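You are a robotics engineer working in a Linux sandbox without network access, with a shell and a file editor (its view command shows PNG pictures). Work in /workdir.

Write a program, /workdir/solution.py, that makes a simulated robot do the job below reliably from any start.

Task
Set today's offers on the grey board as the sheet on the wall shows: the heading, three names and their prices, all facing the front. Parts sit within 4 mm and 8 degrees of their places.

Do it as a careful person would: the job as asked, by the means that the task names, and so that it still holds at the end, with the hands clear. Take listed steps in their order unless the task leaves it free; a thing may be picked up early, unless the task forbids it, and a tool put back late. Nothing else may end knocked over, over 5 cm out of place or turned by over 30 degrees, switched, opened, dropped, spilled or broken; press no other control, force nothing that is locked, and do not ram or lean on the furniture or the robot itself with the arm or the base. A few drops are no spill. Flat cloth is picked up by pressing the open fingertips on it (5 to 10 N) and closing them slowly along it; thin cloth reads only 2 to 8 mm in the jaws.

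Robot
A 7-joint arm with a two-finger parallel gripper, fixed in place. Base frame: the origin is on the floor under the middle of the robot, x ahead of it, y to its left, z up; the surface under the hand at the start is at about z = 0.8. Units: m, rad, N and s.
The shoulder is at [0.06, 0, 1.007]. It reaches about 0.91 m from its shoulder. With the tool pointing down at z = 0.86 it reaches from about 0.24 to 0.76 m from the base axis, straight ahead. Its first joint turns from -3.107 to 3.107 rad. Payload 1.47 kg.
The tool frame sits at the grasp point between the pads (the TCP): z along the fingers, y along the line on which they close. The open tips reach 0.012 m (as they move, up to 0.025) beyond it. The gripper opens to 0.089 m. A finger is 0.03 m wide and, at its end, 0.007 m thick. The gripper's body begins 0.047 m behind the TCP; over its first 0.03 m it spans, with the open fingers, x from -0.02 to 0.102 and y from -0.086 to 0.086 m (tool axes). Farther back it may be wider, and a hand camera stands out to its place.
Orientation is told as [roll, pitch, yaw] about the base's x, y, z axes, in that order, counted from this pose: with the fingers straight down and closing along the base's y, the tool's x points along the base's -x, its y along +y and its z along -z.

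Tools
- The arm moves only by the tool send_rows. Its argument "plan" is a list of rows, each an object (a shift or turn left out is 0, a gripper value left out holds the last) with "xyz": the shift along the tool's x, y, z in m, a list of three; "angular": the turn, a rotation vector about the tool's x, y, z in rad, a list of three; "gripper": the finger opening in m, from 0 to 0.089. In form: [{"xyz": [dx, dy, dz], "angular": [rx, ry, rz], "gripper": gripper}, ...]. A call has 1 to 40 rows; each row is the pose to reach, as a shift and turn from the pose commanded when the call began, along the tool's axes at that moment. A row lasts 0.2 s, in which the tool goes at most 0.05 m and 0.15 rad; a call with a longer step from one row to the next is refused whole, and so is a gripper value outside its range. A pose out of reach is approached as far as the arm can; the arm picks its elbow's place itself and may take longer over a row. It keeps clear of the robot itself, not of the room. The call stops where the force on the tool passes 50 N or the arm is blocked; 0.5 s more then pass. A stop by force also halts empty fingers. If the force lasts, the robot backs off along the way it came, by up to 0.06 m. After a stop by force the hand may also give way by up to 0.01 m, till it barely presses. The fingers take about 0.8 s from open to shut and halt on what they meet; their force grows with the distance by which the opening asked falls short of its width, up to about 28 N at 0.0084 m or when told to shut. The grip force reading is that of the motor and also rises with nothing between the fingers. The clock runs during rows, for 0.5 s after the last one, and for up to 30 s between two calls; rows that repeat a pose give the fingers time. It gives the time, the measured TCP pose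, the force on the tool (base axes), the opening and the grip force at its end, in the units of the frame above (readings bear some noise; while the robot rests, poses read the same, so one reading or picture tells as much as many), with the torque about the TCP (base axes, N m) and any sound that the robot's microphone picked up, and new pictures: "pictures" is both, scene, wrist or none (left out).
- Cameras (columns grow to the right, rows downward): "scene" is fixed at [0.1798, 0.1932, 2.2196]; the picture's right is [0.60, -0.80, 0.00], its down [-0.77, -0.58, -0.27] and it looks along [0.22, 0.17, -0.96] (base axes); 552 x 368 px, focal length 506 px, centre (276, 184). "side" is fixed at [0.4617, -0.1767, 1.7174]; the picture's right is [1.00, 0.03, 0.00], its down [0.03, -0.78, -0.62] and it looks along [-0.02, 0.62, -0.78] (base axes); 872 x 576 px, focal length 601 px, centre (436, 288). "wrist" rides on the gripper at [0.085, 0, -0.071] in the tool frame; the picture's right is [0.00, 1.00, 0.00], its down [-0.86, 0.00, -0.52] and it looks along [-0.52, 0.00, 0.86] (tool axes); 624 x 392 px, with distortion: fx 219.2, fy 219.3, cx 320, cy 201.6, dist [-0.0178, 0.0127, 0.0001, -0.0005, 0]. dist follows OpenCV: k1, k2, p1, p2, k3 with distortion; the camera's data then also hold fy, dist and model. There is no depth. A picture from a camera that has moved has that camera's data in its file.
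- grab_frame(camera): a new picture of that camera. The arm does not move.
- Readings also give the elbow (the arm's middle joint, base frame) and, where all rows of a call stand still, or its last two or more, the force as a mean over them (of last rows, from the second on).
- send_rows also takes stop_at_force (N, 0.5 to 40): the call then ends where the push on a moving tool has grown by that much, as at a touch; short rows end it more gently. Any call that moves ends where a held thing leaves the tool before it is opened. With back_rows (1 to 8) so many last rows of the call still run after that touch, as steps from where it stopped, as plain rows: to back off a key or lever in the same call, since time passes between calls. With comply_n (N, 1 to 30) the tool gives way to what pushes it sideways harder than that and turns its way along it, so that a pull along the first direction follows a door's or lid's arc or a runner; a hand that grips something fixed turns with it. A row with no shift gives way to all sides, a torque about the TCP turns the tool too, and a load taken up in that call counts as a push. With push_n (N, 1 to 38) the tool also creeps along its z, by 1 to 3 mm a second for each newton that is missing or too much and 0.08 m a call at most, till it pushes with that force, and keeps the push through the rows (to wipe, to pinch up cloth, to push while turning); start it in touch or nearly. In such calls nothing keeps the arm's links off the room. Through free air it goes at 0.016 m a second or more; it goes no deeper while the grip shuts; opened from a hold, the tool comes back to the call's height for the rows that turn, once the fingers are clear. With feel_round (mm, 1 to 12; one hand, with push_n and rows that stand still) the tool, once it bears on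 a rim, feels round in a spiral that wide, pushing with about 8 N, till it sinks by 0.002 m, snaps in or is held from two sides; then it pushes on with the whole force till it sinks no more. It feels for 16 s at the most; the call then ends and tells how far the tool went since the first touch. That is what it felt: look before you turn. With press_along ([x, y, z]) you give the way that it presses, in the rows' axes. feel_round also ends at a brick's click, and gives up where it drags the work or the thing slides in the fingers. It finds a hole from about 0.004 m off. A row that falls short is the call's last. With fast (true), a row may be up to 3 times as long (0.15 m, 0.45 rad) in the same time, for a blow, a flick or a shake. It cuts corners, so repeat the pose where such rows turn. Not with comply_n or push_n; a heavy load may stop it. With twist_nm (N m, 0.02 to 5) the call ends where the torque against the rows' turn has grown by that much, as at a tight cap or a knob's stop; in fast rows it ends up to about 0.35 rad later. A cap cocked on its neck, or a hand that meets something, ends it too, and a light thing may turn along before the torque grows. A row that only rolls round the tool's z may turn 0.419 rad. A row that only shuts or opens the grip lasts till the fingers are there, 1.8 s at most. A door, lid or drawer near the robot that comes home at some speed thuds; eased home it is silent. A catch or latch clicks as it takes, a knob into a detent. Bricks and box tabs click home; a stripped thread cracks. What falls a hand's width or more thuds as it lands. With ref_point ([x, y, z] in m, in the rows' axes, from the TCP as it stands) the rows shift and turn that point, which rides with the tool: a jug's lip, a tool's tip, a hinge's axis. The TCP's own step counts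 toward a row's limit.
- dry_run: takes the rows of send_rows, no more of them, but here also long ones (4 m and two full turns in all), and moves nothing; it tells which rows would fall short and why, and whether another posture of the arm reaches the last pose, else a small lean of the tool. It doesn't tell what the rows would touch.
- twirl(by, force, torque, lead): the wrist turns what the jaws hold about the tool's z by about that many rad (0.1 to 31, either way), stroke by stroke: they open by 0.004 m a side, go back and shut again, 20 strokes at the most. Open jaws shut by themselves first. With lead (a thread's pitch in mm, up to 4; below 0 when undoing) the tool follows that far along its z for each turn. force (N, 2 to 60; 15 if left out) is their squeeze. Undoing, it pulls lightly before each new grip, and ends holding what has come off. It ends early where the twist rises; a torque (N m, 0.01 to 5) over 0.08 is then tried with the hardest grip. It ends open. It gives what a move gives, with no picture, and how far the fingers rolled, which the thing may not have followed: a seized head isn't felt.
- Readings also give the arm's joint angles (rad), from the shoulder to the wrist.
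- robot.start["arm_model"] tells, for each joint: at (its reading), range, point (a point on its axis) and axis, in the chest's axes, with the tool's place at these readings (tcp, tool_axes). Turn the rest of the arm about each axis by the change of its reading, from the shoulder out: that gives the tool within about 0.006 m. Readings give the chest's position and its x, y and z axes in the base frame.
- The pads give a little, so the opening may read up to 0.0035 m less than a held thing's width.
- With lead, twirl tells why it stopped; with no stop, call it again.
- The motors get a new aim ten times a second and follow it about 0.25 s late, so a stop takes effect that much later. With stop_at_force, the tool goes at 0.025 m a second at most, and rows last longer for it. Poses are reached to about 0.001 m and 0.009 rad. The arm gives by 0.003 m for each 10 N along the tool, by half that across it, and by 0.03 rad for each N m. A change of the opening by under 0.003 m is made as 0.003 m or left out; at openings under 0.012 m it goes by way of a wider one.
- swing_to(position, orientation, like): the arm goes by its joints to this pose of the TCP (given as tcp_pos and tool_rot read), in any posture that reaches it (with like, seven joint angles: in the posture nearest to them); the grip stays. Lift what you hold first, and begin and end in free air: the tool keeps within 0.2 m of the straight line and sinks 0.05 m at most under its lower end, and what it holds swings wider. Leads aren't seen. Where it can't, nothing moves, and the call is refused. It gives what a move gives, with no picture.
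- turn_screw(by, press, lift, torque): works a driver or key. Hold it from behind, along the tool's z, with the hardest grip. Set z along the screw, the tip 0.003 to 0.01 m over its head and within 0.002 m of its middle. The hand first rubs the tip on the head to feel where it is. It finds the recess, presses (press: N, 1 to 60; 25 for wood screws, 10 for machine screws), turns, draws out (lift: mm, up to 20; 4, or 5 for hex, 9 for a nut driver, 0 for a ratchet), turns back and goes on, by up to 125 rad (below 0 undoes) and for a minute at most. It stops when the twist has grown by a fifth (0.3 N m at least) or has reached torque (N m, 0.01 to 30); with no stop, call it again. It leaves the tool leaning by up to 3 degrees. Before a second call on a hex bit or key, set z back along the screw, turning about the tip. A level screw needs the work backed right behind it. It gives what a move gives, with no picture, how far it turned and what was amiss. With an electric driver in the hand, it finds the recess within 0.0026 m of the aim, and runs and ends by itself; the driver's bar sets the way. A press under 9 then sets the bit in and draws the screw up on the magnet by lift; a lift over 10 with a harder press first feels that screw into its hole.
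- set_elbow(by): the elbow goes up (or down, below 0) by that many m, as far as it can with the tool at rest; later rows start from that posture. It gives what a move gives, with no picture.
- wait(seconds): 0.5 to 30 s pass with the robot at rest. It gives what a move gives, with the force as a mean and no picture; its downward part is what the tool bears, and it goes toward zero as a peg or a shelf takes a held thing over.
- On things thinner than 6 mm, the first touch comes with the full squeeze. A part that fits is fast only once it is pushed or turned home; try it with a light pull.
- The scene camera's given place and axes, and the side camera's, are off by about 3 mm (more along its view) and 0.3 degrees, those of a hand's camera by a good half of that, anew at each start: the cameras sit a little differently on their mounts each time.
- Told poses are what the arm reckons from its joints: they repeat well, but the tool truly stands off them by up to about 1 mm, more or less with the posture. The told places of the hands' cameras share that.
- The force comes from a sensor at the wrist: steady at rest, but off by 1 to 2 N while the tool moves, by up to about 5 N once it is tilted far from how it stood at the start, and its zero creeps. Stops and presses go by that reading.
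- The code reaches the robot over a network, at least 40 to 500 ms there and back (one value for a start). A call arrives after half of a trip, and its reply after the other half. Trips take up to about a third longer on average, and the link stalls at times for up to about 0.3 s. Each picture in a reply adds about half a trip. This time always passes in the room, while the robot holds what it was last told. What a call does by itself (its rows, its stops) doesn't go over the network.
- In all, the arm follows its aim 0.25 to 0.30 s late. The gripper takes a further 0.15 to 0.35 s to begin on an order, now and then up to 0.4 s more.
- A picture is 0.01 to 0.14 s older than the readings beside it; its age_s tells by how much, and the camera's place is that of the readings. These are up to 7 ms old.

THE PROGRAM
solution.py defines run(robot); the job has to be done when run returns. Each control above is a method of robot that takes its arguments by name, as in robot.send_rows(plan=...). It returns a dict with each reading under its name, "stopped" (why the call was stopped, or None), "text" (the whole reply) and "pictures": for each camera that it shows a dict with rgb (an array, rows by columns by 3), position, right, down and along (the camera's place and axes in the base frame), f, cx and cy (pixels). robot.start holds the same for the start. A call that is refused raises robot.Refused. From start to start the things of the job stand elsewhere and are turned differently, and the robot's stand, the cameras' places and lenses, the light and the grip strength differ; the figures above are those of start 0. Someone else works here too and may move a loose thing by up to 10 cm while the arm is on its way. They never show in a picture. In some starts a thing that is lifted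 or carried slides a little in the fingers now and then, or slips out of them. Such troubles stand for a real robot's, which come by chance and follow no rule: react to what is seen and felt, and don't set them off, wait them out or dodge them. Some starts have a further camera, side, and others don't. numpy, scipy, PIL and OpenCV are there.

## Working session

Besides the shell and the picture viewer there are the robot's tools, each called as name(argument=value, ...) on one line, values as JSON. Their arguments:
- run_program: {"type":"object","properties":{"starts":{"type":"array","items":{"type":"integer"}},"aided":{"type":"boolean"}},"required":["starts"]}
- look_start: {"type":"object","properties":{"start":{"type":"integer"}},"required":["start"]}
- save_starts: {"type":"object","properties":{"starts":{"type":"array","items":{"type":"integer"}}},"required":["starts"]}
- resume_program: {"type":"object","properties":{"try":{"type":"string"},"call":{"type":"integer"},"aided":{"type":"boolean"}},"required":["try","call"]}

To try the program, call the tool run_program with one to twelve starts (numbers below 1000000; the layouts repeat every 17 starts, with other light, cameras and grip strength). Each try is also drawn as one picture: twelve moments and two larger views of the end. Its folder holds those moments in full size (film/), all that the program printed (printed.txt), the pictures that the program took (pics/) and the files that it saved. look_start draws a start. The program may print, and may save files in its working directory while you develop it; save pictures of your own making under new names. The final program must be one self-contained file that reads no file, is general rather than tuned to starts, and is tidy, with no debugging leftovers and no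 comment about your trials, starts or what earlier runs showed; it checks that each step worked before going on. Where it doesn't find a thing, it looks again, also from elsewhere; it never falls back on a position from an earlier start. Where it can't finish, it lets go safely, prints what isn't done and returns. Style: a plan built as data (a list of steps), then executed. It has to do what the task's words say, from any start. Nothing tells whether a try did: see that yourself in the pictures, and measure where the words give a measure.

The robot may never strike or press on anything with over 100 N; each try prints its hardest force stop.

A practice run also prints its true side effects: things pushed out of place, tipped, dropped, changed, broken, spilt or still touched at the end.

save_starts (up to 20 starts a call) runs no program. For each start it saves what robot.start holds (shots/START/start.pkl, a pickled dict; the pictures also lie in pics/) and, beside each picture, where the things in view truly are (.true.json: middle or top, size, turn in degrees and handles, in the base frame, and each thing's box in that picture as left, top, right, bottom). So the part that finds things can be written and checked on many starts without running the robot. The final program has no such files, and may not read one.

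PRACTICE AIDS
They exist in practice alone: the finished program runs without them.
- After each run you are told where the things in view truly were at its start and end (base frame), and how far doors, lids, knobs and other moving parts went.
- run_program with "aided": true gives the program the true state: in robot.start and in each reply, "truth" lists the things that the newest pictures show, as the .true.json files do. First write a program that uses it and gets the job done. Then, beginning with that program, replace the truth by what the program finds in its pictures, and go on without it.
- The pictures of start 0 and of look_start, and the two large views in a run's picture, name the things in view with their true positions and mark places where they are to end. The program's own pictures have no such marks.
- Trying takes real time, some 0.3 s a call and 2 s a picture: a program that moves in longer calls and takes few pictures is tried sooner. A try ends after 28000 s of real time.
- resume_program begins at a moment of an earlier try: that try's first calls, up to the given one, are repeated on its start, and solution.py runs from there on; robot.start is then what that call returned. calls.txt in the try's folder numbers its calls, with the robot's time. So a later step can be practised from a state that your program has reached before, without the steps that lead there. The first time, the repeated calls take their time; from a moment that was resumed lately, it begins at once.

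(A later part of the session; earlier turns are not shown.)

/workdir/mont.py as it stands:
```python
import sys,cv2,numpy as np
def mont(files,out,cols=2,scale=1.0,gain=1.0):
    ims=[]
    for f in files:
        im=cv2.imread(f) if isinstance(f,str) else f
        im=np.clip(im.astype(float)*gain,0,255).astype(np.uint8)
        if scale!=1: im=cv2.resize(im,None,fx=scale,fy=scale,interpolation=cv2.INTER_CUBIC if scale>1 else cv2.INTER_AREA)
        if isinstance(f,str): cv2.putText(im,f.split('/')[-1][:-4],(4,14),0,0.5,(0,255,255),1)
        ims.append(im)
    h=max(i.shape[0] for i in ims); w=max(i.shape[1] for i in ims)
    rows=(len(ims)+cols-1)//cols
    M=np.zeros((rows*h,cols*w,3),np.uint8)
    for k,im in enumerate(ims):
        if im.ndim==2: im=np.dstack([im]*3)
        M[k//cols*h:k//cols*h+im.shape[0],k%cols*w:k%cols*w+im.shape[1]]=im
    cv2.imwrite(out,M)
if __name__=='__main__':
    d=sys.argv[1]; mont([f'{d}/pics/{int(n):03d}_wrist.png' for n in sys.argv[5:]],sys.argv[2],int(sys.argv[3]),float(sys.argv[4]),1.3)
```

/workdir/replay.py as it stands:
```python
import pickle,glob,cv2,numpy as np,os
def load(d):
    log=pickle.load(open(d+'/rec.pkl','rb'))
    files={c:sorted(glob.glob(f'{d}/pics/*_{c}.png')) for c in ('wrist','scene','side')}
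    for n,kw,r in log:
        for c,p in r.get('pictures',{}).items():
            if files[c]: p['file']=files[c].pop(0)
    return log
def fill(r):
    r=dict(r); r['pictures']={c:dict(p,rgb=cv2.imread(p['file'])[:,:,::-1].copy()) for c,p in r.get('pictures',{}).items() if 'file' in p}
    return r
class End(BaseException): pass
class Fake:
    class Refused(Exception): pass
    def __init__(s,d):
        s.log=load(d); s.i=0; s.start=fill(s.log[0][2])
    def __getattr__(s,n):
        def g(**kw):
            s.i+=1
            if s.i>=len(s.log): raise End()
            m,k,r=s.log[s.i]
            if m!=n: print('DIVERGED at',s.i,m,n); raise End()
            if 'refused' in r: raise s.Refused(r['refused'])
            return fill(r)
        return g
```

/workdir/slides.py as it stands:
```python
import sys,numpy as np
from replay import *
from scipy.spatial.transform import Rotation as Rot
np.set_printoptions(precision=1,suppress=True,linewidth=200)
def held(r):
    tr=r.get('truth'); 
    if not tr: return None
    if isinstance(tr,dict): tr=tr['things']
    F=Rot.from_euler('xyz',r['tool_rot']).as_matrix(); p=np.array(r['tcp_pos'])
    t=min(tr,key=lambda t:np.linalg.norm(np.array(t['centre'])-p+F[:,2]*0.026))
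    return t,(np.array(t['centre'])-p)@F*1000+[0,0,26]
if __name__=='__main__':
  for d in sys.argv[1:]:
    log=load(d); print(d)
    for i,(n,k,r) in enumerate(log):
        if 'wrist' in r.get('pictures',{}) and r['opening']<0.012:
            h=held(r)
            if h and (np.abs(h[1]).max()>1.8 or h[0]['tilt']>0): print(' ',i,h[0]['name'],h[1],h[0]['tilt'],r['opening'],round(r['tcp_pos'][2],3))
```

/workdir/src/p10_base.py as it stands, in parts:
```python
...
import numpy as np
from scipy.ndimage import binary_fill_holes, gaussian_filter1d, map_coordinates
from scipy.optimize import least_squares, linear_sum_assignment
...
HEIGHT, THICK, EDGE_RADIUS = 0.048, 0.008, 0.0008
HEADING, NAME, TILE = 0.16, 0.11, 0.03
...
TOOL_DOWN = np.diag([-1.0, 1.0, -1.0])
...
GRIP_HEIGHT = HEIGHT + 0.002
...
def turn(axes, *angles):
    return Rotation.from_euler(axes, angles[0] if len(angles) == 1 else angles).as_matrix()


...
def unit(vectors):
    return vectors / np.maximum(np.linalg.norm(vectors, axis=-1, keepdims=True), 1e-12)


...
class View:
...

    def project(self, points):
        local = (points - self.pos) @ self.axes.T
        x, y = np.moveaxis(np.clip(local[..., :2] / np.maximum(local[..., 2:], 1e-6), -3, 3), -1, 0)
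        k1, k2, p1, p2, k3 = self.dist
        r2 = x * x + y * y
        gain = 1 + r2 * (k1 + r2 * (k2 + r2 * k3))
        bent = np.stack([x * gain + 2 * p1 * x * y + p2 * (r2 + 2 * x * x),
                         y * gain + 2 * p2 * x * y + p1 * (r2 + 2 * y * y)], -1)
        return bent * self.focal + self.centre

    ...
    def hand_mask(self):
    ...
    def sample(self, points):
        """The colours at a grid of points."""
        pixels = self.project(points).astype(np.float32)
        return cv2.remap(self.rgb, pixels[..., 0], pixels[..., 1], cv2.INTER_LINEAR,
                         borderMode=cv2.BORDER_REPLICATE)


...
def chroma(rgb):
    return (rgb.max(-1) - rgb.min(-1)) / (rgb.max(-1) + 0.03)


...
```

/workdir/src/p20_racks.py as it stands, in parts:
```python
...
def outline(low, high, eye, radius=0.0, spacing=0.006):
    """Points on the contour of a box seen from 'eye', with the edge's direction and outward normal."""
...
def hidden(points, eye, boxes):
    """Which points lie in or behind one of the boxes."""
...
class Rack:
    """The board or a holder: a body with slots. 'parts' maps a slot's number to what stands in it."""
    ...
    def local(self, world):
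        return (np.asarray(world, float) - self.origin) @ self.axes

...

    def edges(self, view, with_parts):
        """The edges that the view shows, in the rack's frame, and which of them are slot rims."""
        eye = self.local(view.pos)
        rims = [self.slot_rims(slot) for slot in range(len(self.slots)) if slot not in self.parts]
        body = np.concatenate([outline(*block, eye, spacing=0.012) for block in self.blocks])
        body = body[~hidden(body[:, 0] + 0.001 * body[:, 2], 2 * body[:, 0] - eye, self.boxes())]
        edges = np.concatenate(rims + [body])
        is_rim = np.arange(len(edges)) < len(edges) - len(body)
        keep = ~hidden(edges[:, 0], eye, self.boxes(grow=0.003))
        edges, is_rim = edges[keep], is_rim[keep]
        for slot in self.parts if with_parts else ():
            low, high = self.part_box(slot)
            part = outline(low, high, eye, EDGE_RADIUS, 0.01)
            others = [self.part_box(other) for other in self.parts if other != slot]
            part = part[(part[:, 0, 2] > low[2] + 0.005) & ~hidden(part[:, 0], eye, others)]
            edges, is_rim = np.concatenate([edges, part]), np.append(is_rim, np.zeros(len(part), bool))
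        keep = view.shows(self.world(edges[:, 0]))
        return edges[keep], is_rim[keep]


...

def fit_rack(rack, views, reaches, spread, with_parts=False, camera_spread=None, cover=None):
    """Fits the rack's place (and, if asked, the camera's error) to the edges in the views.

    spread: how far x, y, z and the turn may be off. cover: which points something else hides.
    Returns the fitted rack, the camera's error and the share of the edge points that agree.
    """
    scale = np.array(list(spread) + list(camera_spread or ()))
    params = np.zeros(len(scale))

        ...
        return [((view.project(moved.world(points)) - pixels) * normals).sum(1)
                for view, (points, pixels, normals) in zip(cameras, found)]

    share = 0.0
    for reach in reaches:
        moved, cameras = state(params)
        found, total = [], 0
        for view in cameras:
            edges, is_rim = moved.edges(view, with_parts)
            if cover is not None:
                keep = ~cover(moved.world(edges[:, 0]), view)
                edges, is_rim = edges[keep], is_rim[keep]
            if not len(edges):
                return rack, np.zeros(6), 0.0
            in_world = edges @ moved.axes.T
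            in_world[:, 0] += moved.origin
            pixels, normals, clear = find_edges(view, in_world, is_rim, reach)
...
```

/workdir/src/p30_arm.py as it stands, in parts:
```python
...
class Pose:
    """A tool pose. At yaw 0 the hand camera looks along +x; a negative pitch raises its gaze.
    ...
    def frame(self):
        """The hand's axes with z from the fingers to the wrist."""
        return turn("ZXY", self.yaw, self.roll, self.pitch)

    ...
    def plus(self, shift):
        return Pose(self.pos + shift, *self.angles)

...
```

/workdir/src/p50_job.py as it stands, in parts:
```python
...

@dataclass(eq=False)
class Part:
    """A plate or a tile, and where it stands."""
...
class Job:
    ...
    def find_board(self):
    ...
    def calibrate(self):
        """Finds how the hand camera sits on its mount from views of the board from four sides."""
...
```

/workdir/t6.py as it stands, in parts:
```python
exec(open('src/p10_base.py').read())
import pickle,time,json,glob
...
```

View /workdir/tmp/b.png

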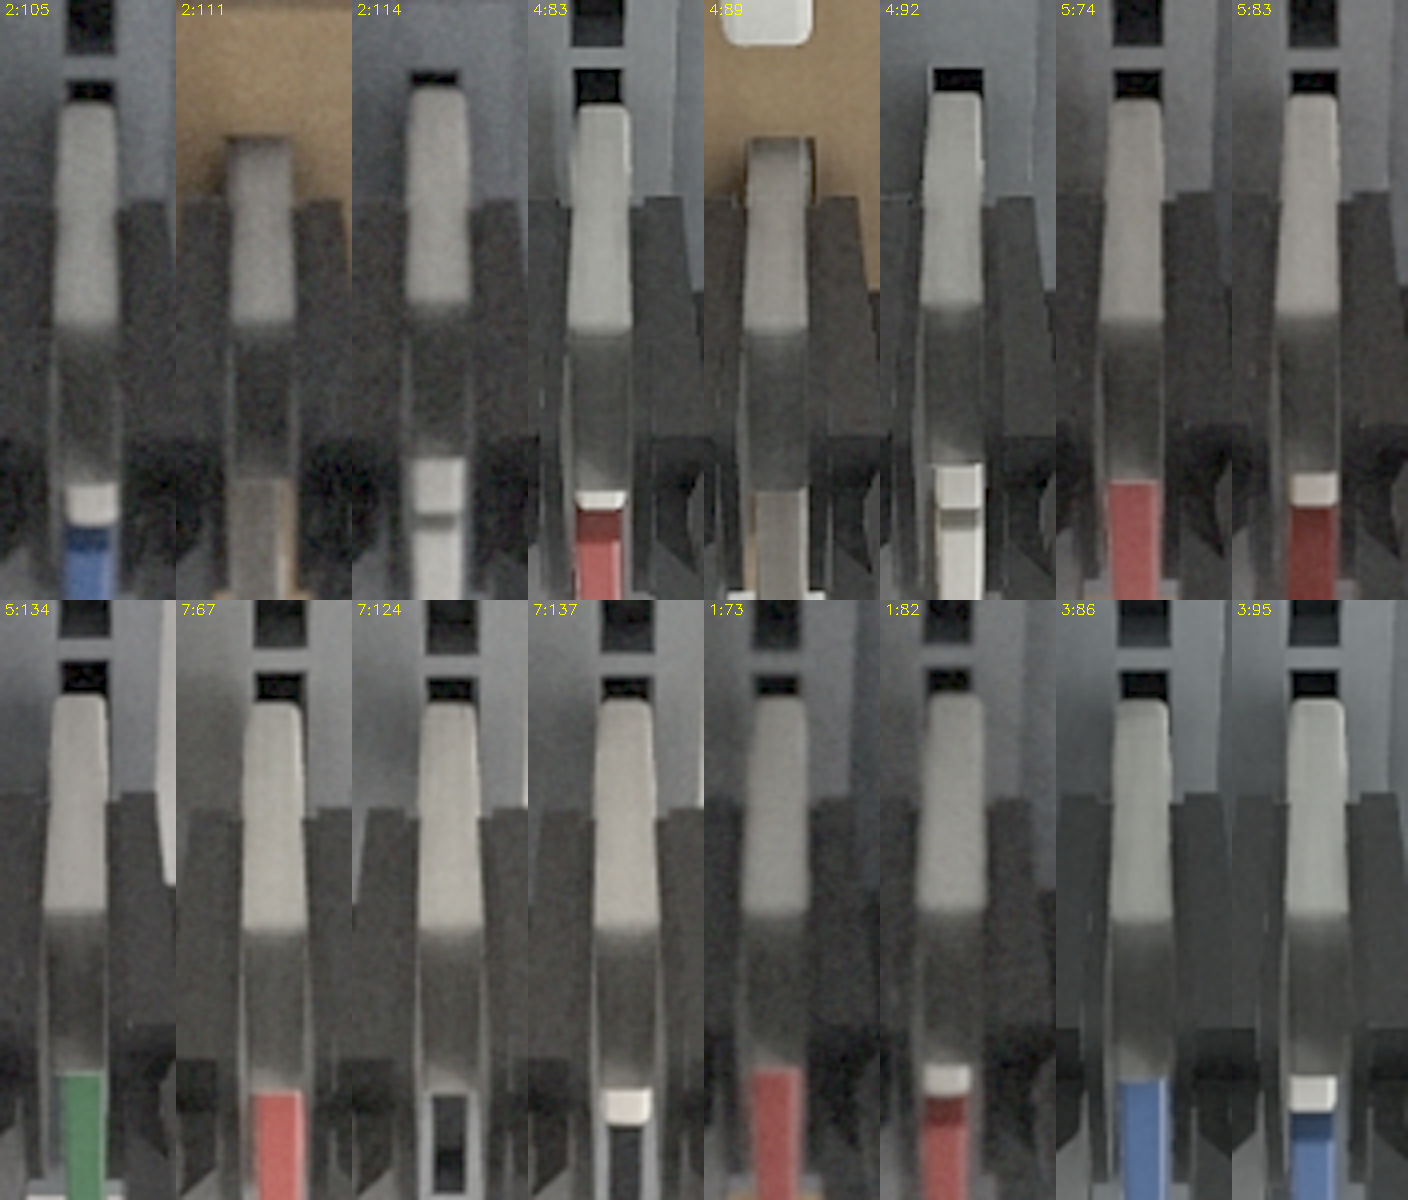

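View /workdir/tmp/a.png

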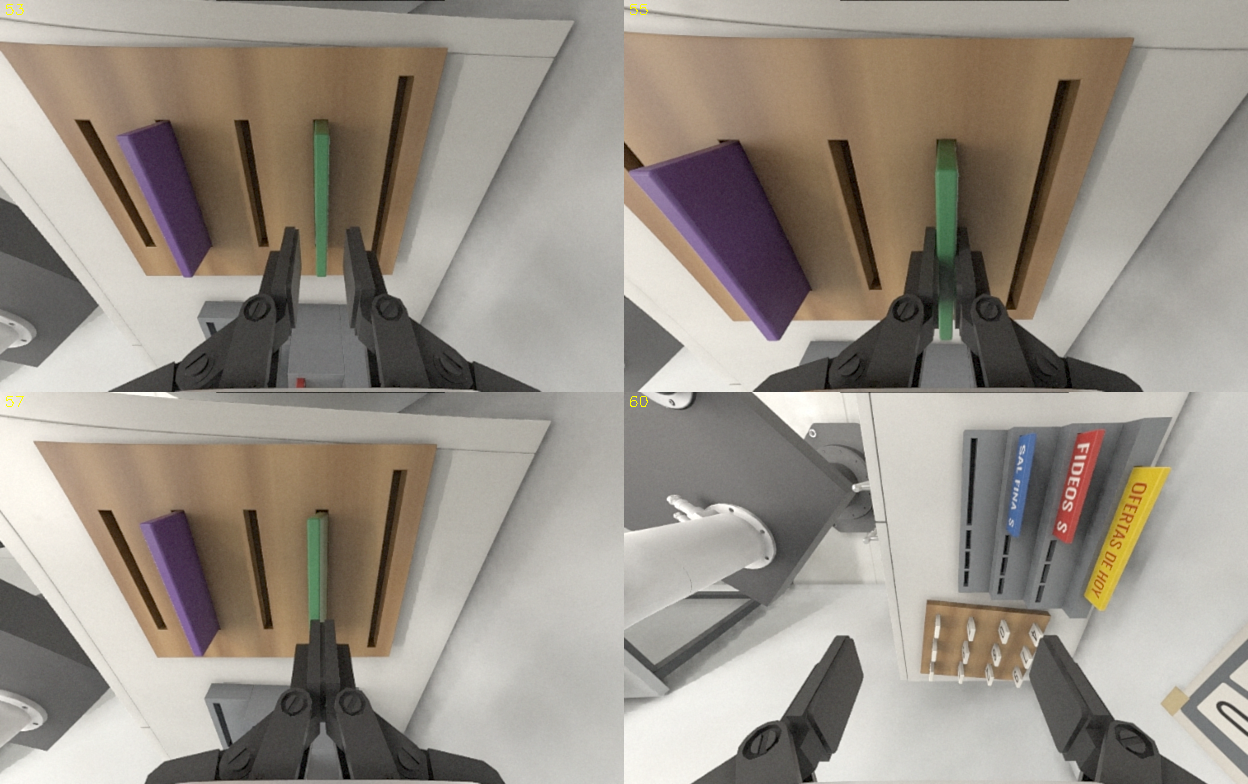

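```bash
cd /workdir; python3 - <<'E'
s=open('src/p10_base.py').read()
s=s.replace('''    def project(self, points):''','''    def within(self, origin, axes):
        """The same view, told in another frame."""
        if self.hand is not None:
            self.hand_mask()
        view = copy.copy(self)
        view.pos, view.axes = (self.pos - origin) @ axes, self.axes @ axes
        return view

    def project(self, points):''')
open('src/p10_base.py','w').write(s)
s=open('src/p50_job.py').read()
i=s.index('@dataclass\nclass Grip'); j=s.index('@dataclass\nclass Step')
s=s[:i]+s[j:]
open('src/p50_job.py','w').write(s)
E
cat > src/p35_grip.py <<'E'


# ---------------------------------------------------------------- the part in the hand

@dataclass
class Grip:
    """How a part sits in the hand's frame: the middle of its lower edge, its tilt and its skew."""
    offset: np.ndarray
    tilt: float = 0.0
    skew: float = 0.0

    @property
    def axes(self):
        return turn("ZY", self.skew, self.tilt)

    def pose_for(self, foot, yaw, roll=0.0):
        """The tool pose that sets the part upright with its lower edge at 'foot'."""
        pose = Pose(foot, yaw - self.skew, roll, -self.tilt)
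        return pose.plus(-pose.frame @ self.offset)


def part_block(length, grow=0.0):
    return np.array([-length / 2, -THICK / 2, 0]) - grow, np.array([length / 2, THICK / 2, HEIGHT]) + grow


def fit_grip(view, length, colour, grip):
    """Measures the grip anew. The camera sees the part edge-on: three of its corners tell its place."""
    view = view.within(view.hand[0], view.hand[1] @ TOOL_DOWN)
    eye = view.pos * [1, 0, 1]
    angles = np.arange(-0.3, 1.3, 0.001)
    rays = np.stack([np.sin(angles), 0 * angles, -np.cos(angles)], -1)
    strip = eye + 0.11 * rays[:, None] + np.linspace(-0.0012, 0.0012, 5)[:, None] * [0, 1, 0]
    profile = (view.sample(strip) ** 2.2).mean(1)
    slope = gaussian_filter1d(profile, 4, axis=0, order=1) * 10
    slope /= gaussian_filter1d(profile.mean(1), 12)[:, None] + 0.02
    change, rise = np.sqrt((slope ** 2).mean(1)), slope.mean(1)
    if chroma(colour) > 0.3:
        own = np.exp(-(np.linalg.norm(unit(profile) - unit(colour ** 2.2), axis=1) / 0.4) ** 2)
        begins = gaussian_filter1d(own, 8, order=1) * 20
        signs = [change * begins.clip(0, 0.5) * 2, change, change * (-begins).clip(0, 0.5) * 2]
    else:
        signs = [rise.clip(0), (-rise).clip(0), change]
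    signs = [np.log1p(sign / 0.15) for sign in signs]

    def merit(x, z, tilt):
        def bearing(along, up, side):
            across = x + along * np.cos(tilt) + up * np.sin(tilt) - eye[0]
            below = eye[2] - (z - along * np.sin(tilt) + up * np.cos(tilt))
            return np.arctan2(across, below) + side * EDGE_RADIUS / np.hypot(across, below)
        end, top = length / 2 - EDGE_RADIUS, HEIGHT - EDGE_RADIUS
        near_top = bearing(-end, top, 0)
        corners = [np.minimum(bearing(-end, EDGE_RADIUS, -1), bearing(-end, top, -1)), near_top, bearing(end, top, 1)]
        moved = np.hypot((x + HEIGHT * tilt / 2 - middle) / 0.003, (z - grip.offset[2]) / 0.004)
        return (sum(np.interp(corner, angles, sign) for corner, sign in zip(corners, signs))
                - 0.2 * np.log1p(moved ** 2) - 0.4 * np.log1p(((tilt - grip.tilt) / 0.02) ** 2))

    middle = grip.offset[0] + HEIGHT * grip.tilt / 2
    best = np.array([grip.offset[0], grip.offset[2] - 0.004, grip.tilt])
    for spans in ((0.012, 0.014, 0.2), (0.001, 0.0015, 0.015)):
        trials = np.meshgrid(*(at + np.linspace(-span, span, 61) for at, span in zip(best, spans)))
        merits = merit(*trials)
        best = np.array([trial.flat[merits.argmax()] for trial in trials])
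    grip = Grip(np.array([best[0], 0.0, best[1]]), best[2])
    body = Rack([], [part_block(length)], np.zeros(3), 0.0)
    body, _, share = fit_rack(body, [view.within(grip.offset, grip.axes)], (4, 3, 2), (1e-5, 0.001, 1e-5, 0.003),
                              spacing=0.003)
    return Grip(grip.offset + body.origin, grip.tilt, body.yaw), merits.max()
E
python3 - <<'E'
s=open('src/p20_racks.py').read()
s=s.replace("def edges(self, view, with_parts):","def edges(self, view, with_parts, spacing):").replace("outline(*block, eye, spacing=0.012)","outline(*block, eye, spacing=spacing)")
s=s.replace("camera_spread=None, cover=None):","camera_spread=None, cover=None, spacing=0.012):").replace("moved.edges(view, with_parts)","moved.edges(view, with_parts, spacing)")
open('src/p20_racks.py','w').write(s)
E
cat > dev.py <<'E'
import sys,time,glob,re
exec(''.join(open(f).read() for f in sorted(glob.glob('src/p[0-9]*.py'))))
from replay import *
from mont import mont
np.set_printoptions(precision=1,suppress=True,linewidth=200)
def log(*a): pass
def prepared(d):
    """arm with calibration and board, from a recorded run"""
    L=load(d); fake=Fake(d); job=Job(fake); job.find_board(); job.calibrate()
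    return job,L
def view_at(job,L,i,cam='wrist'):
    job.arm.reply=fill(L[i][2]); return job.arm.view(cam)
def things(r):
    tr=r.get('truth') or []
    return tr['things'] if isinstance(tr,dict) else tr
E
cat > t8.py <<'E'
from dev import *
from slides import held
COL={'heading':(0.9,0.7,0.1),'noodle':(0.7,0.15,0.15),'salt':(0.15,0.3,0.7),'vinegar':(0.15,0.45,0.2)}
for d in sys.argv[1:]:
    job,L=prepared(d); print(d,job.arm.camera_error*1000)
    tb=[t for n,k,r in L for t in things(r) if t['name']=='offers board'][0]
    TB=Rack([],[],np.array(tb['centre'][:2]+[0.8]),np.radians(-45))
    for i,(n,k,r) in enumerate(L):
        if 'wrist' in r.get('pictures',{}) and 0.004<r['opening']<0.012 and abs(job.board.local(r['tcp_pos'])[0])<0.12:
            t,off=held(r); length=t['size'][0]
            v=view_at(job,L,i)
            g,m=fit_grip(v,length,np.array(COL.get(t['name'].split()[0],(1,1,1.))),Grip(np.array([0,0,-GRIP_HEIGHT])))
            F=v.hand[1]@TOOL_DOWN; foot=v.hand[0]+F@g.offset; A=F@g.axes
            cover=lambda pts,view: hidden((pts-foot)@A,(view.pos-foot)@A,[part_block(length,0.002)])
            b,_,sh=fit_rack(job.board,[v],(4,3,2),(0.002,0.002,0.001,0.004),cover=cover)
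            est=b.local(foot+A[:,2]*0.024); tru=TB.local(t['centre'])
            print(i,t['name'][:12].ljust(12),'grip',(g.offset-[0,0,-GRIP_HEIGHT])*1000,np.degrees([g.tilt,g.skew]),'m %.1f'%m,'true',off,'| rel err',(est-tru)*1000,'sh %.2f'%sh)
E
python3 t8.py runs/008_start{4,5,1}
```

```text
runs/008_start4 [ 1.7 -0.7  1.7 -0.4 -5.1 -3.3]
23 heading plat grip [-0.4  0.2 -4.6] [ 0.5 -0. ] m 4.8 true [-0.7 -0.4 -3.8] | rel err [0.4 1.  0.5] sh 1.00
26 heading plat grip [-0.3  0.2 -6.7] [-1.5  0. ] m 5.2 true [-0.1 -0.1 -4. ] | rel err [-0.9  0.7 -1.6] sh 1.00
27 heading plat grip [-0.2  0.3 -4.7] [ 0.4 -0.1] m 5.3 true [-0.5 -0.5 -3.9] | rel err [0.3 1.2 0.5] sh 1.00
36 noodle name  grip [-0.1  0.4  0.2] [ 0.5 -0. ] m 5.2 true [ 0.6 -0.2  1.2] | rel err [-0.5  0.9 -0.1] sh 0.90
45 salt name pl grip [-1.9  0.2  2.1] [0.5 0. ] m 4.7 true [0.6 0.1 1.5] | rel err [-2.2  0.5  1.6] sh 0.76
54 vinegar name grip [-3.4  0.2  3. ] [1. 0.] m 4.1 true [-0.1 -0.8  0.8] | rel err [-2.8  1.2  2.9] sh 0.75
57 vinegar name grip [-1.3  0.4  1. ] [ 0. -0.] m 4.8 true [-0.1 -0.3  1.9] | rel err [-0.9  0.9  0.1] sh 0.78
58 vinegar name grip [-3.2  0.2  2.7] [0.9 0. ] m 3.6 true [-0.3 -0.5  1.5] | rel err [-2.5  0.8  2.2] sh 0.75
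68 number seven grip [-0.1  0.2 -0.1] [ 0.1 -0. ] m 5.7 true [0.2 0.4 1.4] | rel err [0.1 1.1 0.2] sh 0.77
83 number eight grip [ 1.   0.2 -0.2] [ 0.1 -0. ] m 6.7 true [ 0.7 -0.   1.8] | rel err [-0.5  0.8 -0.3] sh 0.83
92 number zero  grip [ 0.9  0.3 -4. ] [ 0.1 -0. ] m 6.2 true [ 0.5 -0.5 -2.3] | rel err [-0.7  0.3 -0.6] sh 0.83
101 number eight grip [ 0.3  0.3 -3. ] [ 0.1 -0. ] m 5.4 true [ 0.1 -0.1 -1.3] | rel err [-0.4  0.7  0.2] sh 0.70
110 number two t grip [ 0.5  0.2 -0.8] [ 0.1 -0. ] m 6.6 true [ 0.5 -0.1  0.9] | rel err [-0.3  0.9  0.3] sh 0.75
119 number five  grip [ 0.4  0.2 -0.3] [ 0.3 -0. ] m 6.7 true [-0.6  0.   1.5] | rel err [-0.9  0.7 -0.3] sh 0.76
128 number seven grip [ 1.   0.1 -0.2] [ 0.1 -0. ] m 5.3 true [ 0.5 -0.5  1.4] | rel err [-0.5  0.4  0.1] sh 0.61
137 number four  grip [ 0.7  0.1 -0.5] [ 0.2 -0. ] m 6.8 true [-0.   0.2  1.7] | rel err [-0.6  1.  -0.2] sh 0.66
146 number zero  grip [ 1.3  0.1 -1.1] [ 0.1 -0. ] m 6.6 true [ 0.2 -0.1  0.5] | rel err [-0.1  0.9  0.6] sh 0.63
runs/008_start5 [ 1.7  0.1 -0.5  0.7  0.9  1.8]
28 heading plat grip [-0.5  0.3  0. ] [-1.1  0. ] m 5.6 true [ 2.1 -0.4  0.5] | rel err [-3.4 -0.2  0.3] sh 1.00
31 heading plat grip [-0.1  0.3 -0.5] [-1.5  0. ] m 5.5 true [2.  0.8 0.3] | rel err [-3.1 -1.  -0.1] sh 1.00
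32 heading plat grip [-0.3  0.4 -0.3] [-1.4  0. ] m 5.6 true [2.4 0.3 0.4] | rel err [-3.6 -0.5  0.4] sh 1.00
41 noodle name  grip [ 2.   0.5 -0.4] [-0.4 -0. ] m 4.6 true [2.1 0.1 0.9] | rel err [-0.7 -0.5 -0.6] sh 0.89
44 noodle name  grip [ 2.1  0.5 -0.2] [-0.6 -0. ] m 4.9 true [ 2.4 -0.2  0.6] | rel err [-0.8 -0.1 -0.2] sh 0.90
45 noodle name  grip [2.  0.5 0.1] [-0.6 -0. ] m 4.7 true [ 2.5 -0.1  0.7] | rel err [-0.8 -0.3 -0.1] sh 0.89
54 salt name pl grip [-3.3  0.4  2.2] [ 1.3 -0. ] m 3.6 true [ 0.3 -0.6  0.6] | rel err [-3.2  0.1  2.3] sh 0.78
64 vinegar name grip [-3.6  0.7  2.3] [ 1.7 -0. ] m 3.6 true [-0.2 -0.1  0.9] | rel err [-3.  -0.   1.6] sh 0.78
74 number seven grip [ 1.3  0.2 -0.6] [ 0.5 -0. ] m 5.7 true [ 0.4 -0.4  1.4] | rel err [-1.8 -0.5 -1.6] sh 0.70
83 number eight grip [ 0.1  0.2 -0.1] [ 0.4 -0. ] m 6.3 true [-0.2 -0.2  1. ] | rel err [-0.8 -0.5 -0.5] sh 0.80
86 number eight grip [-5.6  0.2  3.2] [ 3. -0.] m 4.9 true [-0.4 -0.1  1.6] | rel err [ 3.7 -0.1  2.3] sh 0.80
87 number eight grip [ 0.2  0.3 -0.2] [ 0.4 -0. ] m 6.4 true [-0.5 -0.1  0.7] | rel err [-1.1 -0.4 -0.1] sh 0.81
96 number zero  grip [ 0.5  0.3 -0.8] [ 0.1 -0. ] m 6.8 true [0.5 0.3 0.4] | rel err [-0.3  0.1 -0.6] sh 0.81
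105 number eight grip [ 1.5  0.3 -1.6] [ 0.5 -0. ] m 5.9 true [1.  0.3 0.2] | rel err [-1.2  0.  -0.7] sh 0.64
114 number two t grip [-0.1  0.4 -0.5] [ 0.4 -0. ] m 6.4 true [-1.  -0.1  1. ] | rel err [-1.3 -0.  -0.3] sh 0.68
124 number five  grip [ 0.5  0.5 -0.9] [ 0.3 -0. ] m 6.4 true [ 0.  -0.4  0.3] | rel err [-0.6 -0.8 -0.7] sh 0.72
134 number seven grip [-0.5  0.3  0.8] [ 0. -0.] m 5.7 true [-0.  -0.6  1.1] | rel err [ 0.1 -1.   0.5] sh 0.47
137 number seven grip [0.4 0.4 0.2] [-0.1 -0. ] m 5.0 true [-0.5 -0.1  1.1] | rel err [-1.1 -0.5 -0.3] sh 0.49
138 number seven grip [-0.4  0.4  0.8] [ 0.1 -0. ] m 5.7 true [-0.1  0.2  0.9] | rel err [-0.3 -0.3  0.6] sh 0.48
147 number four  grip [-0.4  0.5 -0.3] [ 0.4 -0. ] m 6.6 true [-0.7  0.4  1.3] | rel err [-0.5  0.1  0. ] sh 0.63
156 number zero  grip [-0.   0.4 -2.6] [ 0.4 -0. ] m 6.1 true [ 0.6  0.  -1.6] | rel err [ 1.4 -0.5  0.6] sh 0.58
runs/008_start1 [ 1.7 -0.4 -3.5  0.9 -3.4  2. ]
28 heading plat grip [ 0.  -0.1  0.9] [0.3 0. ] m 4.2 true [0.5 0.3 1. ] | rel err [0.7 0.6 0.9] sh 1.00
37 noodle name  grip [ 0.2 -0.  -0.3] [-0.9 -0. ] m 4.8 true [0.8 0.5 1.1] | rel err [ 0.1 -0.  -0.8] sh 0.89
47 salt name pl grip [-0.7 -0.   0.1] [-0.1 -0. ] m 4.0 true [0.3 0.6 1.1] | rel err [0.2 0.3 0. ] sh 0.76
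56 vinegar name grip [-0.4 -0.1 -0.6] [0.1 0. ] m 3.2 true [1.8 0.4 0.1] | rel err [-0.8  0.3 -0.7] sh 0.68
73 number seven grip [ 0.2  0.  -0.7] [ 0.3 -0. ] m 5.7 true [-1.1 -0.9  1.9] | rel err [-0.8 -0.1 -2.1] sh 0.71
82 number eight grip [-0.6  0.2 -0.1] [ 0.4 -0. ] m 6.1 true [-1.4 -0.3  1.4] | rel err [-0.2  0.3 -1.1] sh 0.78
91 number zero  grip [-0.1 -0.  -0.9] [0.4 0. ] m 6.3 true [-1.  -0.4  0.8] | rel err [-0.4  0.3 -1.3] sh 0.83
100 number eight grip [ 0.2 -0.1 -0.3] [0.2 0. ] m 5.4 true [-0.4  0.2  1.2] | rel err [0.1 1.  0. ] sh 0.59
109 number two t grip [ 0.7 -0.1 -1. ] [0.2 0. ] m 6.2 true [-0.2 -0.9  0.3] | rel err [0.  0.2 0.1] sh 0.66
118 number five  grip [1.  0.1 0.4] [ 0.2 -0. ] m 6.1 true [-0.   0.3  1.5] | rel err [ 0.1  0.8 -0.2] sh 0.71
127 number seven grip [0.7 0.1 0.5] [ 0.1 -0. ] m 5.3 true [-0.5 -0.6  0.6] | rel err [-0.3  0.1  1.4] sh 0.51
136 number four  grip [ 0.5  0.2 -1.4] [ 0.4 -0. ] m 6.2 true [-0.8 -0.6 -0.3] | rel err [-0.3 -0.   0.9] sh 0.54
145 number zero  grip [ 0.5  0.2 -0.4] [ 0.2 -0. ] m 6.3 true [-1.  -1.   0.8] | rel err [ 0.3 -0.8  0.6] sh 0.53
```

```bash
cd /workdir; cat > t9.py <<'E'
from dev import *
ims=[]
for d,ns in (('008_start4',(23,36,45,54)),('008_start5',(28,41,54,64)),('008_start1',(28,37,47,56)),('008_start2',(22,31,40,49))):
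    L=load('runs/'+d)
    for i in ns:
        while 'wrist' not in L[i][2].get('pictures',{}): i+=1
        r0=65 if len(ims)%4==0 else 115
        im=cv2.imread(L[i][2]['pictures']['wrist']['file'])[r0:r0+75,300:342]
        im=cv2.resize(im,None,fx=4.5,fy=4.5,interpolation=cv2.INTER_CUBIC); im=(255*(im/255.)**0.6).astype('uint8')
        cv2.putText(im,d[-1]+':'+str(i),(4,14),0,0.5,(0,255,255),1); ims.append(im)
mont(ims,'tmp/a.png',8)
E
python3 t9.py
```

```text
(no output)
```

View /workdir/tmp/a.png

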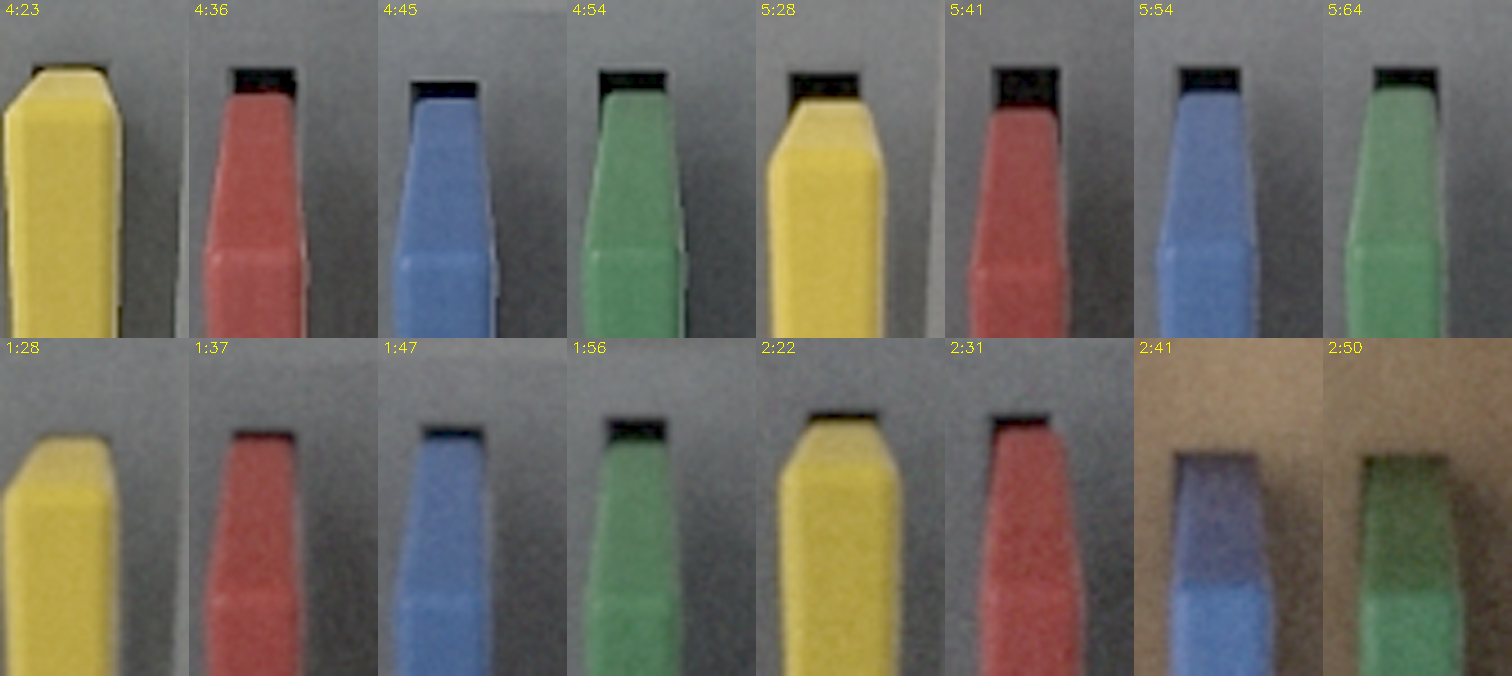

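```bash
cd /workdir; python3 - <<'E'
s=open('src/p35_grip.py').read()
i=s.index('def fit_grip')
s=s[:i]+'''def corner_signs(view, eye, angles, coloured):
    """For each bearing along a held part: how much it looks like its lower, near or far upper corner."""
    rays = np.stack([np.sin(angles), 0 * angles, -np.cos(angles)], -1)
    strip = eye + 0.11 * rays[:, None] + np.linspace(-0.0012, 0.0012, 5)[:, None] * [0, 1, 0]
    profile = (view.sample(strip) ** 2.2).mean(1)
    own = np.median(profile[(angles > 0.6) & (angles < 0.68)], 0)
    trait = own - coloured * own.mean()
    amount = profile @ trait / (own @ trait + 1e-9)
    rise = 10 * gaussian_filter1d(amount, 4, order=1)
    change = 10 * np.sqrt((gaussian_filter1d(profile, 4, axis=0, order=1) ** 2).mean(1))
    change /= gaussian_filter1d(profile.mean(1), 12) + 0.02
    if coloured:
        within = minimum_filter1d(amount, 30) > 0.4
        signs = [rise, gaussian_filter1d(change * within, 10), -rise]
    else:
        signs = [rise, -rise, 0.5 * change]
    return [np.log1p(sign.clip(0) / 0.1) for sign in signs]


def fit_grip(view, length, grip):
    """Measures the grip anew. The camera sees the part edge-on: three of its corners tell its place."""
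    view = view.within(view.hand[0], view.hand[1] @ TOOL_DOWN)
    eye, angles = view.pos * [1, 0, 1], np.arange(-0.3, 1.3, 0.001)
    signs = corner_signs(view, eye, angles, length > TILE)
    passed = np.cumsum((signs[0] - 0.5).clip(0)) / 20
    end, top = length / 2 - EDGE_RADIUS, HEIGHT - EDGE_RADIUS

    def merit(x, z, tilt):
        def bearing(along, up, side):
            across = x + along * np.cos(tilt) + up * np.sin(tilt) - eye[0]
            below = eye[2] - (z - along * np.sin(tilt) + up * np.cos(tilt))
            return np.arctan2(across, below) + side * EDGE_RADIUS / np.hypot(across, below)
        corners = [np.minimum(bearing(-end, EDGE_RADIUS, -1), bearing(-end, top, -1)),
                   bearing(-end, top, 0), bearing(end, top, 1)]
        inside = np.interp(corners[0] + 0.06, angles, passed) - np.interp(corners[0] + 0.015, angles, passed)
        moved = np.hypot((x - grip.offset[0]) / 0.003, (z - grip.offset[2]) / 0.004)
        return (sum(np.interp(corner, angles, sign) for corner, sign in zip(corners, signs)) - inside
                - 0.2 * np.log1p(moved ** 2) - 0.3 * np.log1p(((tilt - grip.tilt) / 0.015) ** 2))

    best = np.array([grip.offset[0], grip.offset[2] - 0.004, grip.tilt])
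    for spans in ((0.012, 0.014, 0.2), (0.001, 0.0015, 0.015)):
        trials = np.meshgrid(*(at + np.linspace(-span, span, 61) for at, span in zip(best, spans)))
        merits = merit(*trials)
        best = np.array([trial.flat[merits.argmax()] for trial in trials])
    grip = Grip(np.array([best[0], 0.0, best[1]]), best[2])
    body = Rack([], [part_block(length)], np.zeros(3), 0.0)
    body = fit_rack(body, [view.within(grip.offset, grip.axes)], (4, 3, 2), (1e-5, 0.001, 1e-5, 0.003),
                    spacing=0.003)[0]
    return Grip(grip.offset + body.origin, grip.tilt, body.yaw), merits.max()
'''
open('src/p35_grip.py','w').write(s)
t=open('t8.py').read()
t=t.replace("np.array(COL.get(t['name'].split()[0],(1,1,1.))),","").replace("            print(i,","            E.append((length,*((est-tru)*1000),np.degrees(g.tilt),m))\n            if length>0.03 or np.abs(est-tru).max()>0.0016: print(i,").replace("for d in sys","E=[]\nfor d in sys")
t+='''E=np.array(E); np.set_printoptions(precision=2)
for l in (0.16,0.11,0.03): e=E[E[:,0]==l,1:]; print(l,len(e),e.mean(0),e.std(0),e[:,-1].min())
'''
open('t8.py','w').write(t)
E
sed -i 's/gaussian_filter1d, map_coordinates/gaussian_filter1d, minimum_filter1d/' src/p10_base.py
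python3 t8.py runs/007* runs/008_start* | cut -c1-150
```

```text
runs/007_start0 [-0.7  0.4  3.6  0.7 -2.   1.6]
30 heading plat grip [0.1 0.3 0.2] [0.1 0. ] m 5.0 true [-0.4 -0.5  1.8] | rel err [-0.1  0.3  0. ] sh 1.00
32 heading plat grip [0.1 0.2 0.1] [ 0. -0.] m 4.9 true [-0.2 -0.5  1.2] | rel err [-0.4  0.4  0.4] sh 1.00
45 noodle name  grip [0.3 0.3 0.6] [ 0. -0.] m 4.7 true [ 0.4 -0.1  1.8] | rel err [-0.7 -0.   0.2] sh 0.90
47 noodle name  grip [0.3 0.3 0.4] [-0.1 -0. ] m 5.2 true [0.1 0.2 1.6] | rel err [-0.2 -0.4  0.2] sh 0.88
60 salt name pl grip [-0.2  0.3 -0.1] [-0.1 -0. ] m 5.4 true [-0.3  0.4  2. ] | rel err [-0.3 -0.6 -0.7] sh 0.72
62 salt name pl grip [-0.2  0.4 -0.2] [ 0. -0.] m 4.8 true [-0.7  0.5  1.9] | rel err [-0.  -0.5 -0.8] sh 0.73
75 vinegar name grip [0.4 0.3 0. ] [ 0.1 -0. ] m 5.6 true [0.6 0.4 1.5] | rel err [-0.4 -0.9 -0.6] sh 0.64
77 vinegar name grip [ 0.4  0.4 -0. ] [-0.1  0. ] m 5.1 true [0.5 0.4 1.2] | rel err [-0.5 -0.5 -0.3] sh 0.77
80 vinegar name grip [ 0.7  0.4 -0.5] [0. 0.] m 4.3 true [ 0.1 -0.1  0.9] | rel err [ 0.2 -0.1 -0.4] sh 0.76
81 vinegar name grip [ 0.7  0.4 -0.5] [0. 0.] m 4.3 true [ 0.1 -0.1  0.8] | rel err [ 0.1 -0.1 -0.4] sh 0.75
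99 number seven grip [ 1.4  0.4 -2.2] [ 0.2 -0. ] m 5.4 true [ 0.1 -0.2  1.1] | rel err [-1.9 -0.1 -2.4] sh 0.74
101 number seven grip [ 2.   0.5 -2.9] [ 0.1 -0. ] m 4.8 true [-0.4  0.1  1.4] | rel err [-3.2  0.2 -2.9] sh 0.70
144 number eight grip [ 1.1  0.4 -1.4] [ 0.1 -0. ] m 5.1 true [-0.2  0.1  1.2] | rel err [-2.   0.7 -0.3] sh 0.54
146 number eight grip [ 1.1  0.5 -1.3] [ 0. -0.] m 4.3 true [-0.1  0.4  1.2] | rel err [-2.1  0.6 -0.2] sh 0.60
159 number two t grip [ 2.1  0.4 -2.9] [ 0.1 -0. ] m 5.2 true [0.5 0.1 0.8] | rel err [-2.2  0.6 -1.7] sh 0.63
161 number two t grip [ 1.3  0.4 -1.8] [-0. -0.] m 5.0 true [-0.1 -0.3  1. ] | rel err [-2.   0.3 -0.9] sh 0.68
189 number seven grip [ 1.4  0.6 -1.8] [ 0.2 -0. ] m 4.9 true [-0.4 -0.1  2.1] | rel err [-2.4 -0.4 -2.5] sh 0.43
204 number four  grip [ 0.8  0.4 -1.5] [ 0.1 -0. ] m 4.7 true [-0.4 -0.2  0.4] | rel err [-1.8 -0.  -0.7] sh 0.43
221 number zero  grip [-0.3  0.4 -0.7] [ 0.3 -0. ] m 5.1 true [-1.5  0.3  2. ] | rel err [-1.5  0.  -2.3] sh 0.42
224 number zero  grip [ 4.2  0.4 -4. ] [-0.2 -0. ] m 4.2 true [-1.5  0.   2. ] | rel err [-6.2 -0.2 -6.1] sh 0.40
225 number zero  grip [ 3.9  0.6 -3.7] [-0.2 -0. ] m 4.2 true [-1.5  0.   2. ] | rel err [-5.6 -0.4 -5.4] sh 0.39
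runs/008_start1 [ 1.7 -0.4 -3.5  0.9 -3.4  2. ]
28 heading plat grip [ 0.2 -0.1  0.5] [-0.1  0. ] m 4.3 true [0.5 0.3 1. ] | rel err [0.7 0.6 0.5] sh 1.00
37 noodle name  grip [ 0.1 -0.   0.1] [-0.2 -0. ] m 5.0 true [0.8 0.5 1.1] | rel err [ 0.3 -0.  -0.3] sh 0.89
47 salt name pl grip [ 0.2 -0.1 -0.3] [-0.1 -0. ] m 4.7 true [0.3 0.6 1.1] | rel err [ 1.1  0.2 -0.4] sh 0.76
56 vinegar name grip [ 0.7 -0.1 -0.5] [-0.1  0. ] m 4.7 true [1.8 0.4 0.1] | rel err [ 0.3  0.3 -0.6] sh 0.68
73 number seven grip [ 0.7  0.1 -1.1] [ 0.1 -0. ] m 5.2 true [-1.1 -0.9  1.9] | rel err [-1.2 -0.1 -2.6] sh 0.71
runs/008_start2 [ 0.4 -0.7  0.8  1.6 -1.   0. ]
22 heading plat grip [0.5 0.  0.1] [-0. -0.] m 4.5 true [ 0.6 -0.4 -1.2] | rel err [0.3 0.3 1.2] sh 1.00
31 noodle name  grip [-0.3  0.   0.3] [-0.3  0. ] m 4.9 true [-0.5 -0.2  0.5] | rel err [ 0.5 -0.  -0.5] sh 0.88
34 noodle name  grip [-0. -0.  0.] [-0.4  0. ] m 4.3 true [-0.1 -0.1  0.4] | rel err [ 0.4 -0.3 -0.6] sh 0.89
35 noodle name  grip [-0.2 -0.   0.3] [-0.1  0. ] m 4.7 true [-0.2 -0.6 -0.5] | rel err [0.5 0.1 0.2] sh 0.89
44 salt name pl grip [ 0.2 -0.  -0.5] [-0.1  0. ] m 4.5 true [ 0.4 -0.5 -0.4] | rel err [0.2 0.2 0. ] sh 0.81
53 vinegar name grip [ 0.1 -0.   0.7] [-0.1  0. ] m 4.5 true [ 0.5 -0.4 -0.1] | rel err [-0.  -0.3  0.1] sh 0.74
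104 number two t grip [ 2.5  0.2 -2.1] [-0.3 -0. ] m 3.6 true [ 1.1  0.5 -0.3] | rel err [-1.7  0.  -1.7] sh 0.67
runs/008_start3 [ 0.4  0.1 -0.3  2.7 -1.2  0.1]
22 heading plat grip [-0.5  0.2  0.9] [ 0. -0.] m 5.3 true [-0.2 -0.9  0.5] | rel err [ 0.1 -0.   0.6] sh 1.00
31 noodle name  grip [0.9 0.2 0.1] [ 0.2 -0. ] m 5.3 true [ 0.8 -0.6 -0.1] | rel err [ 0.5 -0.1  0.7] sh 0.90
40 salt name pl grip [-0.1  0.2 -0.4] [-0. -0.] m 4.8 true [-0.3 -0.4 -0.4] | rel err [ 0.5 -0.6  0. ] sh 0.79
49 vinegar name grip [ 0.8  0.2 -0.4] [-0. -0.] m 4.7 true [ 0.3 -0.3  0. ] | rel err [ 0.7 -0.5 -1. ] sh 0.74
59 number seven grip [ 1.5  0.1 -1.4] [ 0.2 -0. ] m 5.3 true [-0.1  0.4  0.4] | rel err [-1.7  0.  -1.7] sh 0.72
125 number four  grip [ 2.4  0.2 -1.6] [-0.1 -0. ] m 4.1 true [0.4 0.7 0.2] | rel err [-2.   0.2 -1.5] sh 0.66
runs/008_start4 [ 1.7 -0.7  1.7 -0.4 -5.1 -3.3]
23 heading plat grip [-0.3  0.2 -4.9] [ 0.2 -0. ] m 5.6 true [-0.7 -0.4 -3.8] | rel err [0.4 0.9 0.2] sh 1.00
26 heading plat grip [ 1.4  0.2 -6.6] [-0.7 -0. ] m 5.0 true [-0.1 -0.1 -4. ] | rel err [ 1.2  0.7 -1.5] sh 1.00
27 heading plat grip [ 0.   0.3 -5.3] [-0.1 -0.1] m 5.1 true [-0.5 -0.5 -3.9] | rel err [ 0.3  1.2 -0.2] sh 1.00
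36 noodle name  grip [ 0.6  0.4 -0.3] [-0. -0.] m 5.7 true [ 0.6 -0.2  1.2] | rel err [-0.1  0.9 -0.5] sh 0.90
45 salt name pl grip [0.7 0.4 0.8] [-0.2 -0. ] m 5.4 true [0.6 0.1 1.5] | rel err [0.1 0.7 0.2] sh 0.76
54 vinegar name grip [ 0.3  0.4 -0. ] [-0.1  0. ] m 4.7 true [-0.1 -0.8  0.8] | rel err [ 0.4  1.4 -0.1] sh 0.76
57 vinegar name grip [ 0.3  0.4 -0.2] [-0.3  0. ] m 4.5 true [-0.1 -0.3  1.9] | rel err [ 0.6  0.9 -1.1] sh 0.78
58 vinegar name grip [ 0.3  0.4 -0.1] [-0.2 -0. ] m 4.8 true [-0.3 -0.5  1.5] | rel err [ 0.5  1.  -0.7] sh 0.77
runs/008_start5 [ 1.7  0.1 -0.5  0.7  0.9  1.8]
28 heading plat grip [2.3 0.3 0.2] [ 0.1 -0. ] m 4.8 true [ 2.1 -0.4  0.5] | rel err [ 0.  -0.2  0.5] sh 1.00
31 heading plat grip [ 2.3  0.4 -0.1] [0. 0.] m 4.4 true [2.  0.8 0.3] | rel err [ 0.  -1.   0.4] sh 1.00
32 heading plat grip [2.2 0.4 0.1] [0.1 0. ] m 4.7 true [2.4 0.3 0.4] | rel err [-0.5 -0.5  0.8] sh 1.00
41 noodle name  grip [ 2.6  0.5 -0. ] [ 0. -0.] m 5.3 true [2.1 0.1 0.9] | rel err [ 0.1 -0.5 -0.3] sh 0.89
44 noodle name  grip [ 2.8  0.5 -0.4] [-0.1  0. ] m 4.6 true [ 2.4 -0.2  0.6] | rel err [ 0.1 -0.1 -0.3] sh 0.90
45 noodle name  grip [ 2.6  0.5 -0.2] [ 0. -0.] m 5.2 true [ 2.5 -0.1  0.7] | rel err [-0.  -0.3 -0.4] sh 0.89
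54 salt name pl grip [ 0.6  0.5 -0.4] [-0.2  0. ] m 4.7 true [ 0.3 -0.6  0.6] | rel err [ 0.1  0.2 -0.3] sh 0.78
64 vinegar name grip [ 0.3  0.5 -0.6] [-0. -0.] m 4.8 true [-0.2 -0.1  0.9] | rel err [ 0.3 -0.2 -1.3] sh 0.79
74 number seven grip [ 1.8  0.2 -0.9] [ 0.2 -0. ] m 4.9 true [ 0.4 -0.4  1.4] | rel err [-2.2 -0.5 -1.8] sh 0.70
86 number eight grip [ 5.8  0.3 -4.2] [-0.4 -0. ] m 3.9 true [-0.4 -0.1  1.6] | rel err [-6.3 -0.2 -5.1] sh 0.80
runs/008_start7 [-1.3 -1.2  2.9  2.4 -1.7 -2. ]
31 heading plat grip [ 0.  -0.5  0.3] [0. 0.] m 4.7 true [-0.7 -0.1  0.2] | rel err [-0.4  0.4 -0.1] sh 1.00
40 noodle name  grip [ 0.9 -0.5  0.2] [-0.1  0. ] m 5.1 true [-0.5 -0.5  0.4] | rel err [ 0.4  0.7 -0.6] sh 0.88
49 salt name pl grip [ 0.1 -0.5  1.3] [-0.1  0. ] m 5.0 true [-0.9 -0.5 -1.2] | rel err [-0.1  0.8  2.3] sh 0.77
77 number eight grip [ 0.8 -0.3 -0.8] [-0.1  0. ] m 6.0 true [ 0.4 -0.4  0.2] | rel err [-0.9  0.4 -1.7] sh 0.86
127 number seven grip [ 2.2 -0.2 -1.4] [-0.3  0. ] m 3.9 true [ 0.9 -0.3 -0.2] | rel err [-1.7  0.4 -0.9] sh 0.50
140 number four  grip [ 6.9  0.2 -5.3] [-0.4 -0. ] m 4.2 true [ 0.2  0.5 -0.8] | rel err [-6.5  0.7 -4.4] sh 0.60
0.16 12 [ 0.14  0.27  0.24 -0.02  4.87] [0.47 0.58 0.66 0.21 0.37] 4.341265662845157
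0.11 31 [ 0.18  0.03 -0.27 -0.08  4.89] [0.37 0.55 0.63 0.12 0.37] 4.290578749628954
0.03 88 [-1.12  0.13 -0.8  -0.01  5.26] [1.3  0.51 1.25 0.14 0.59] 3.6347439985843897
```

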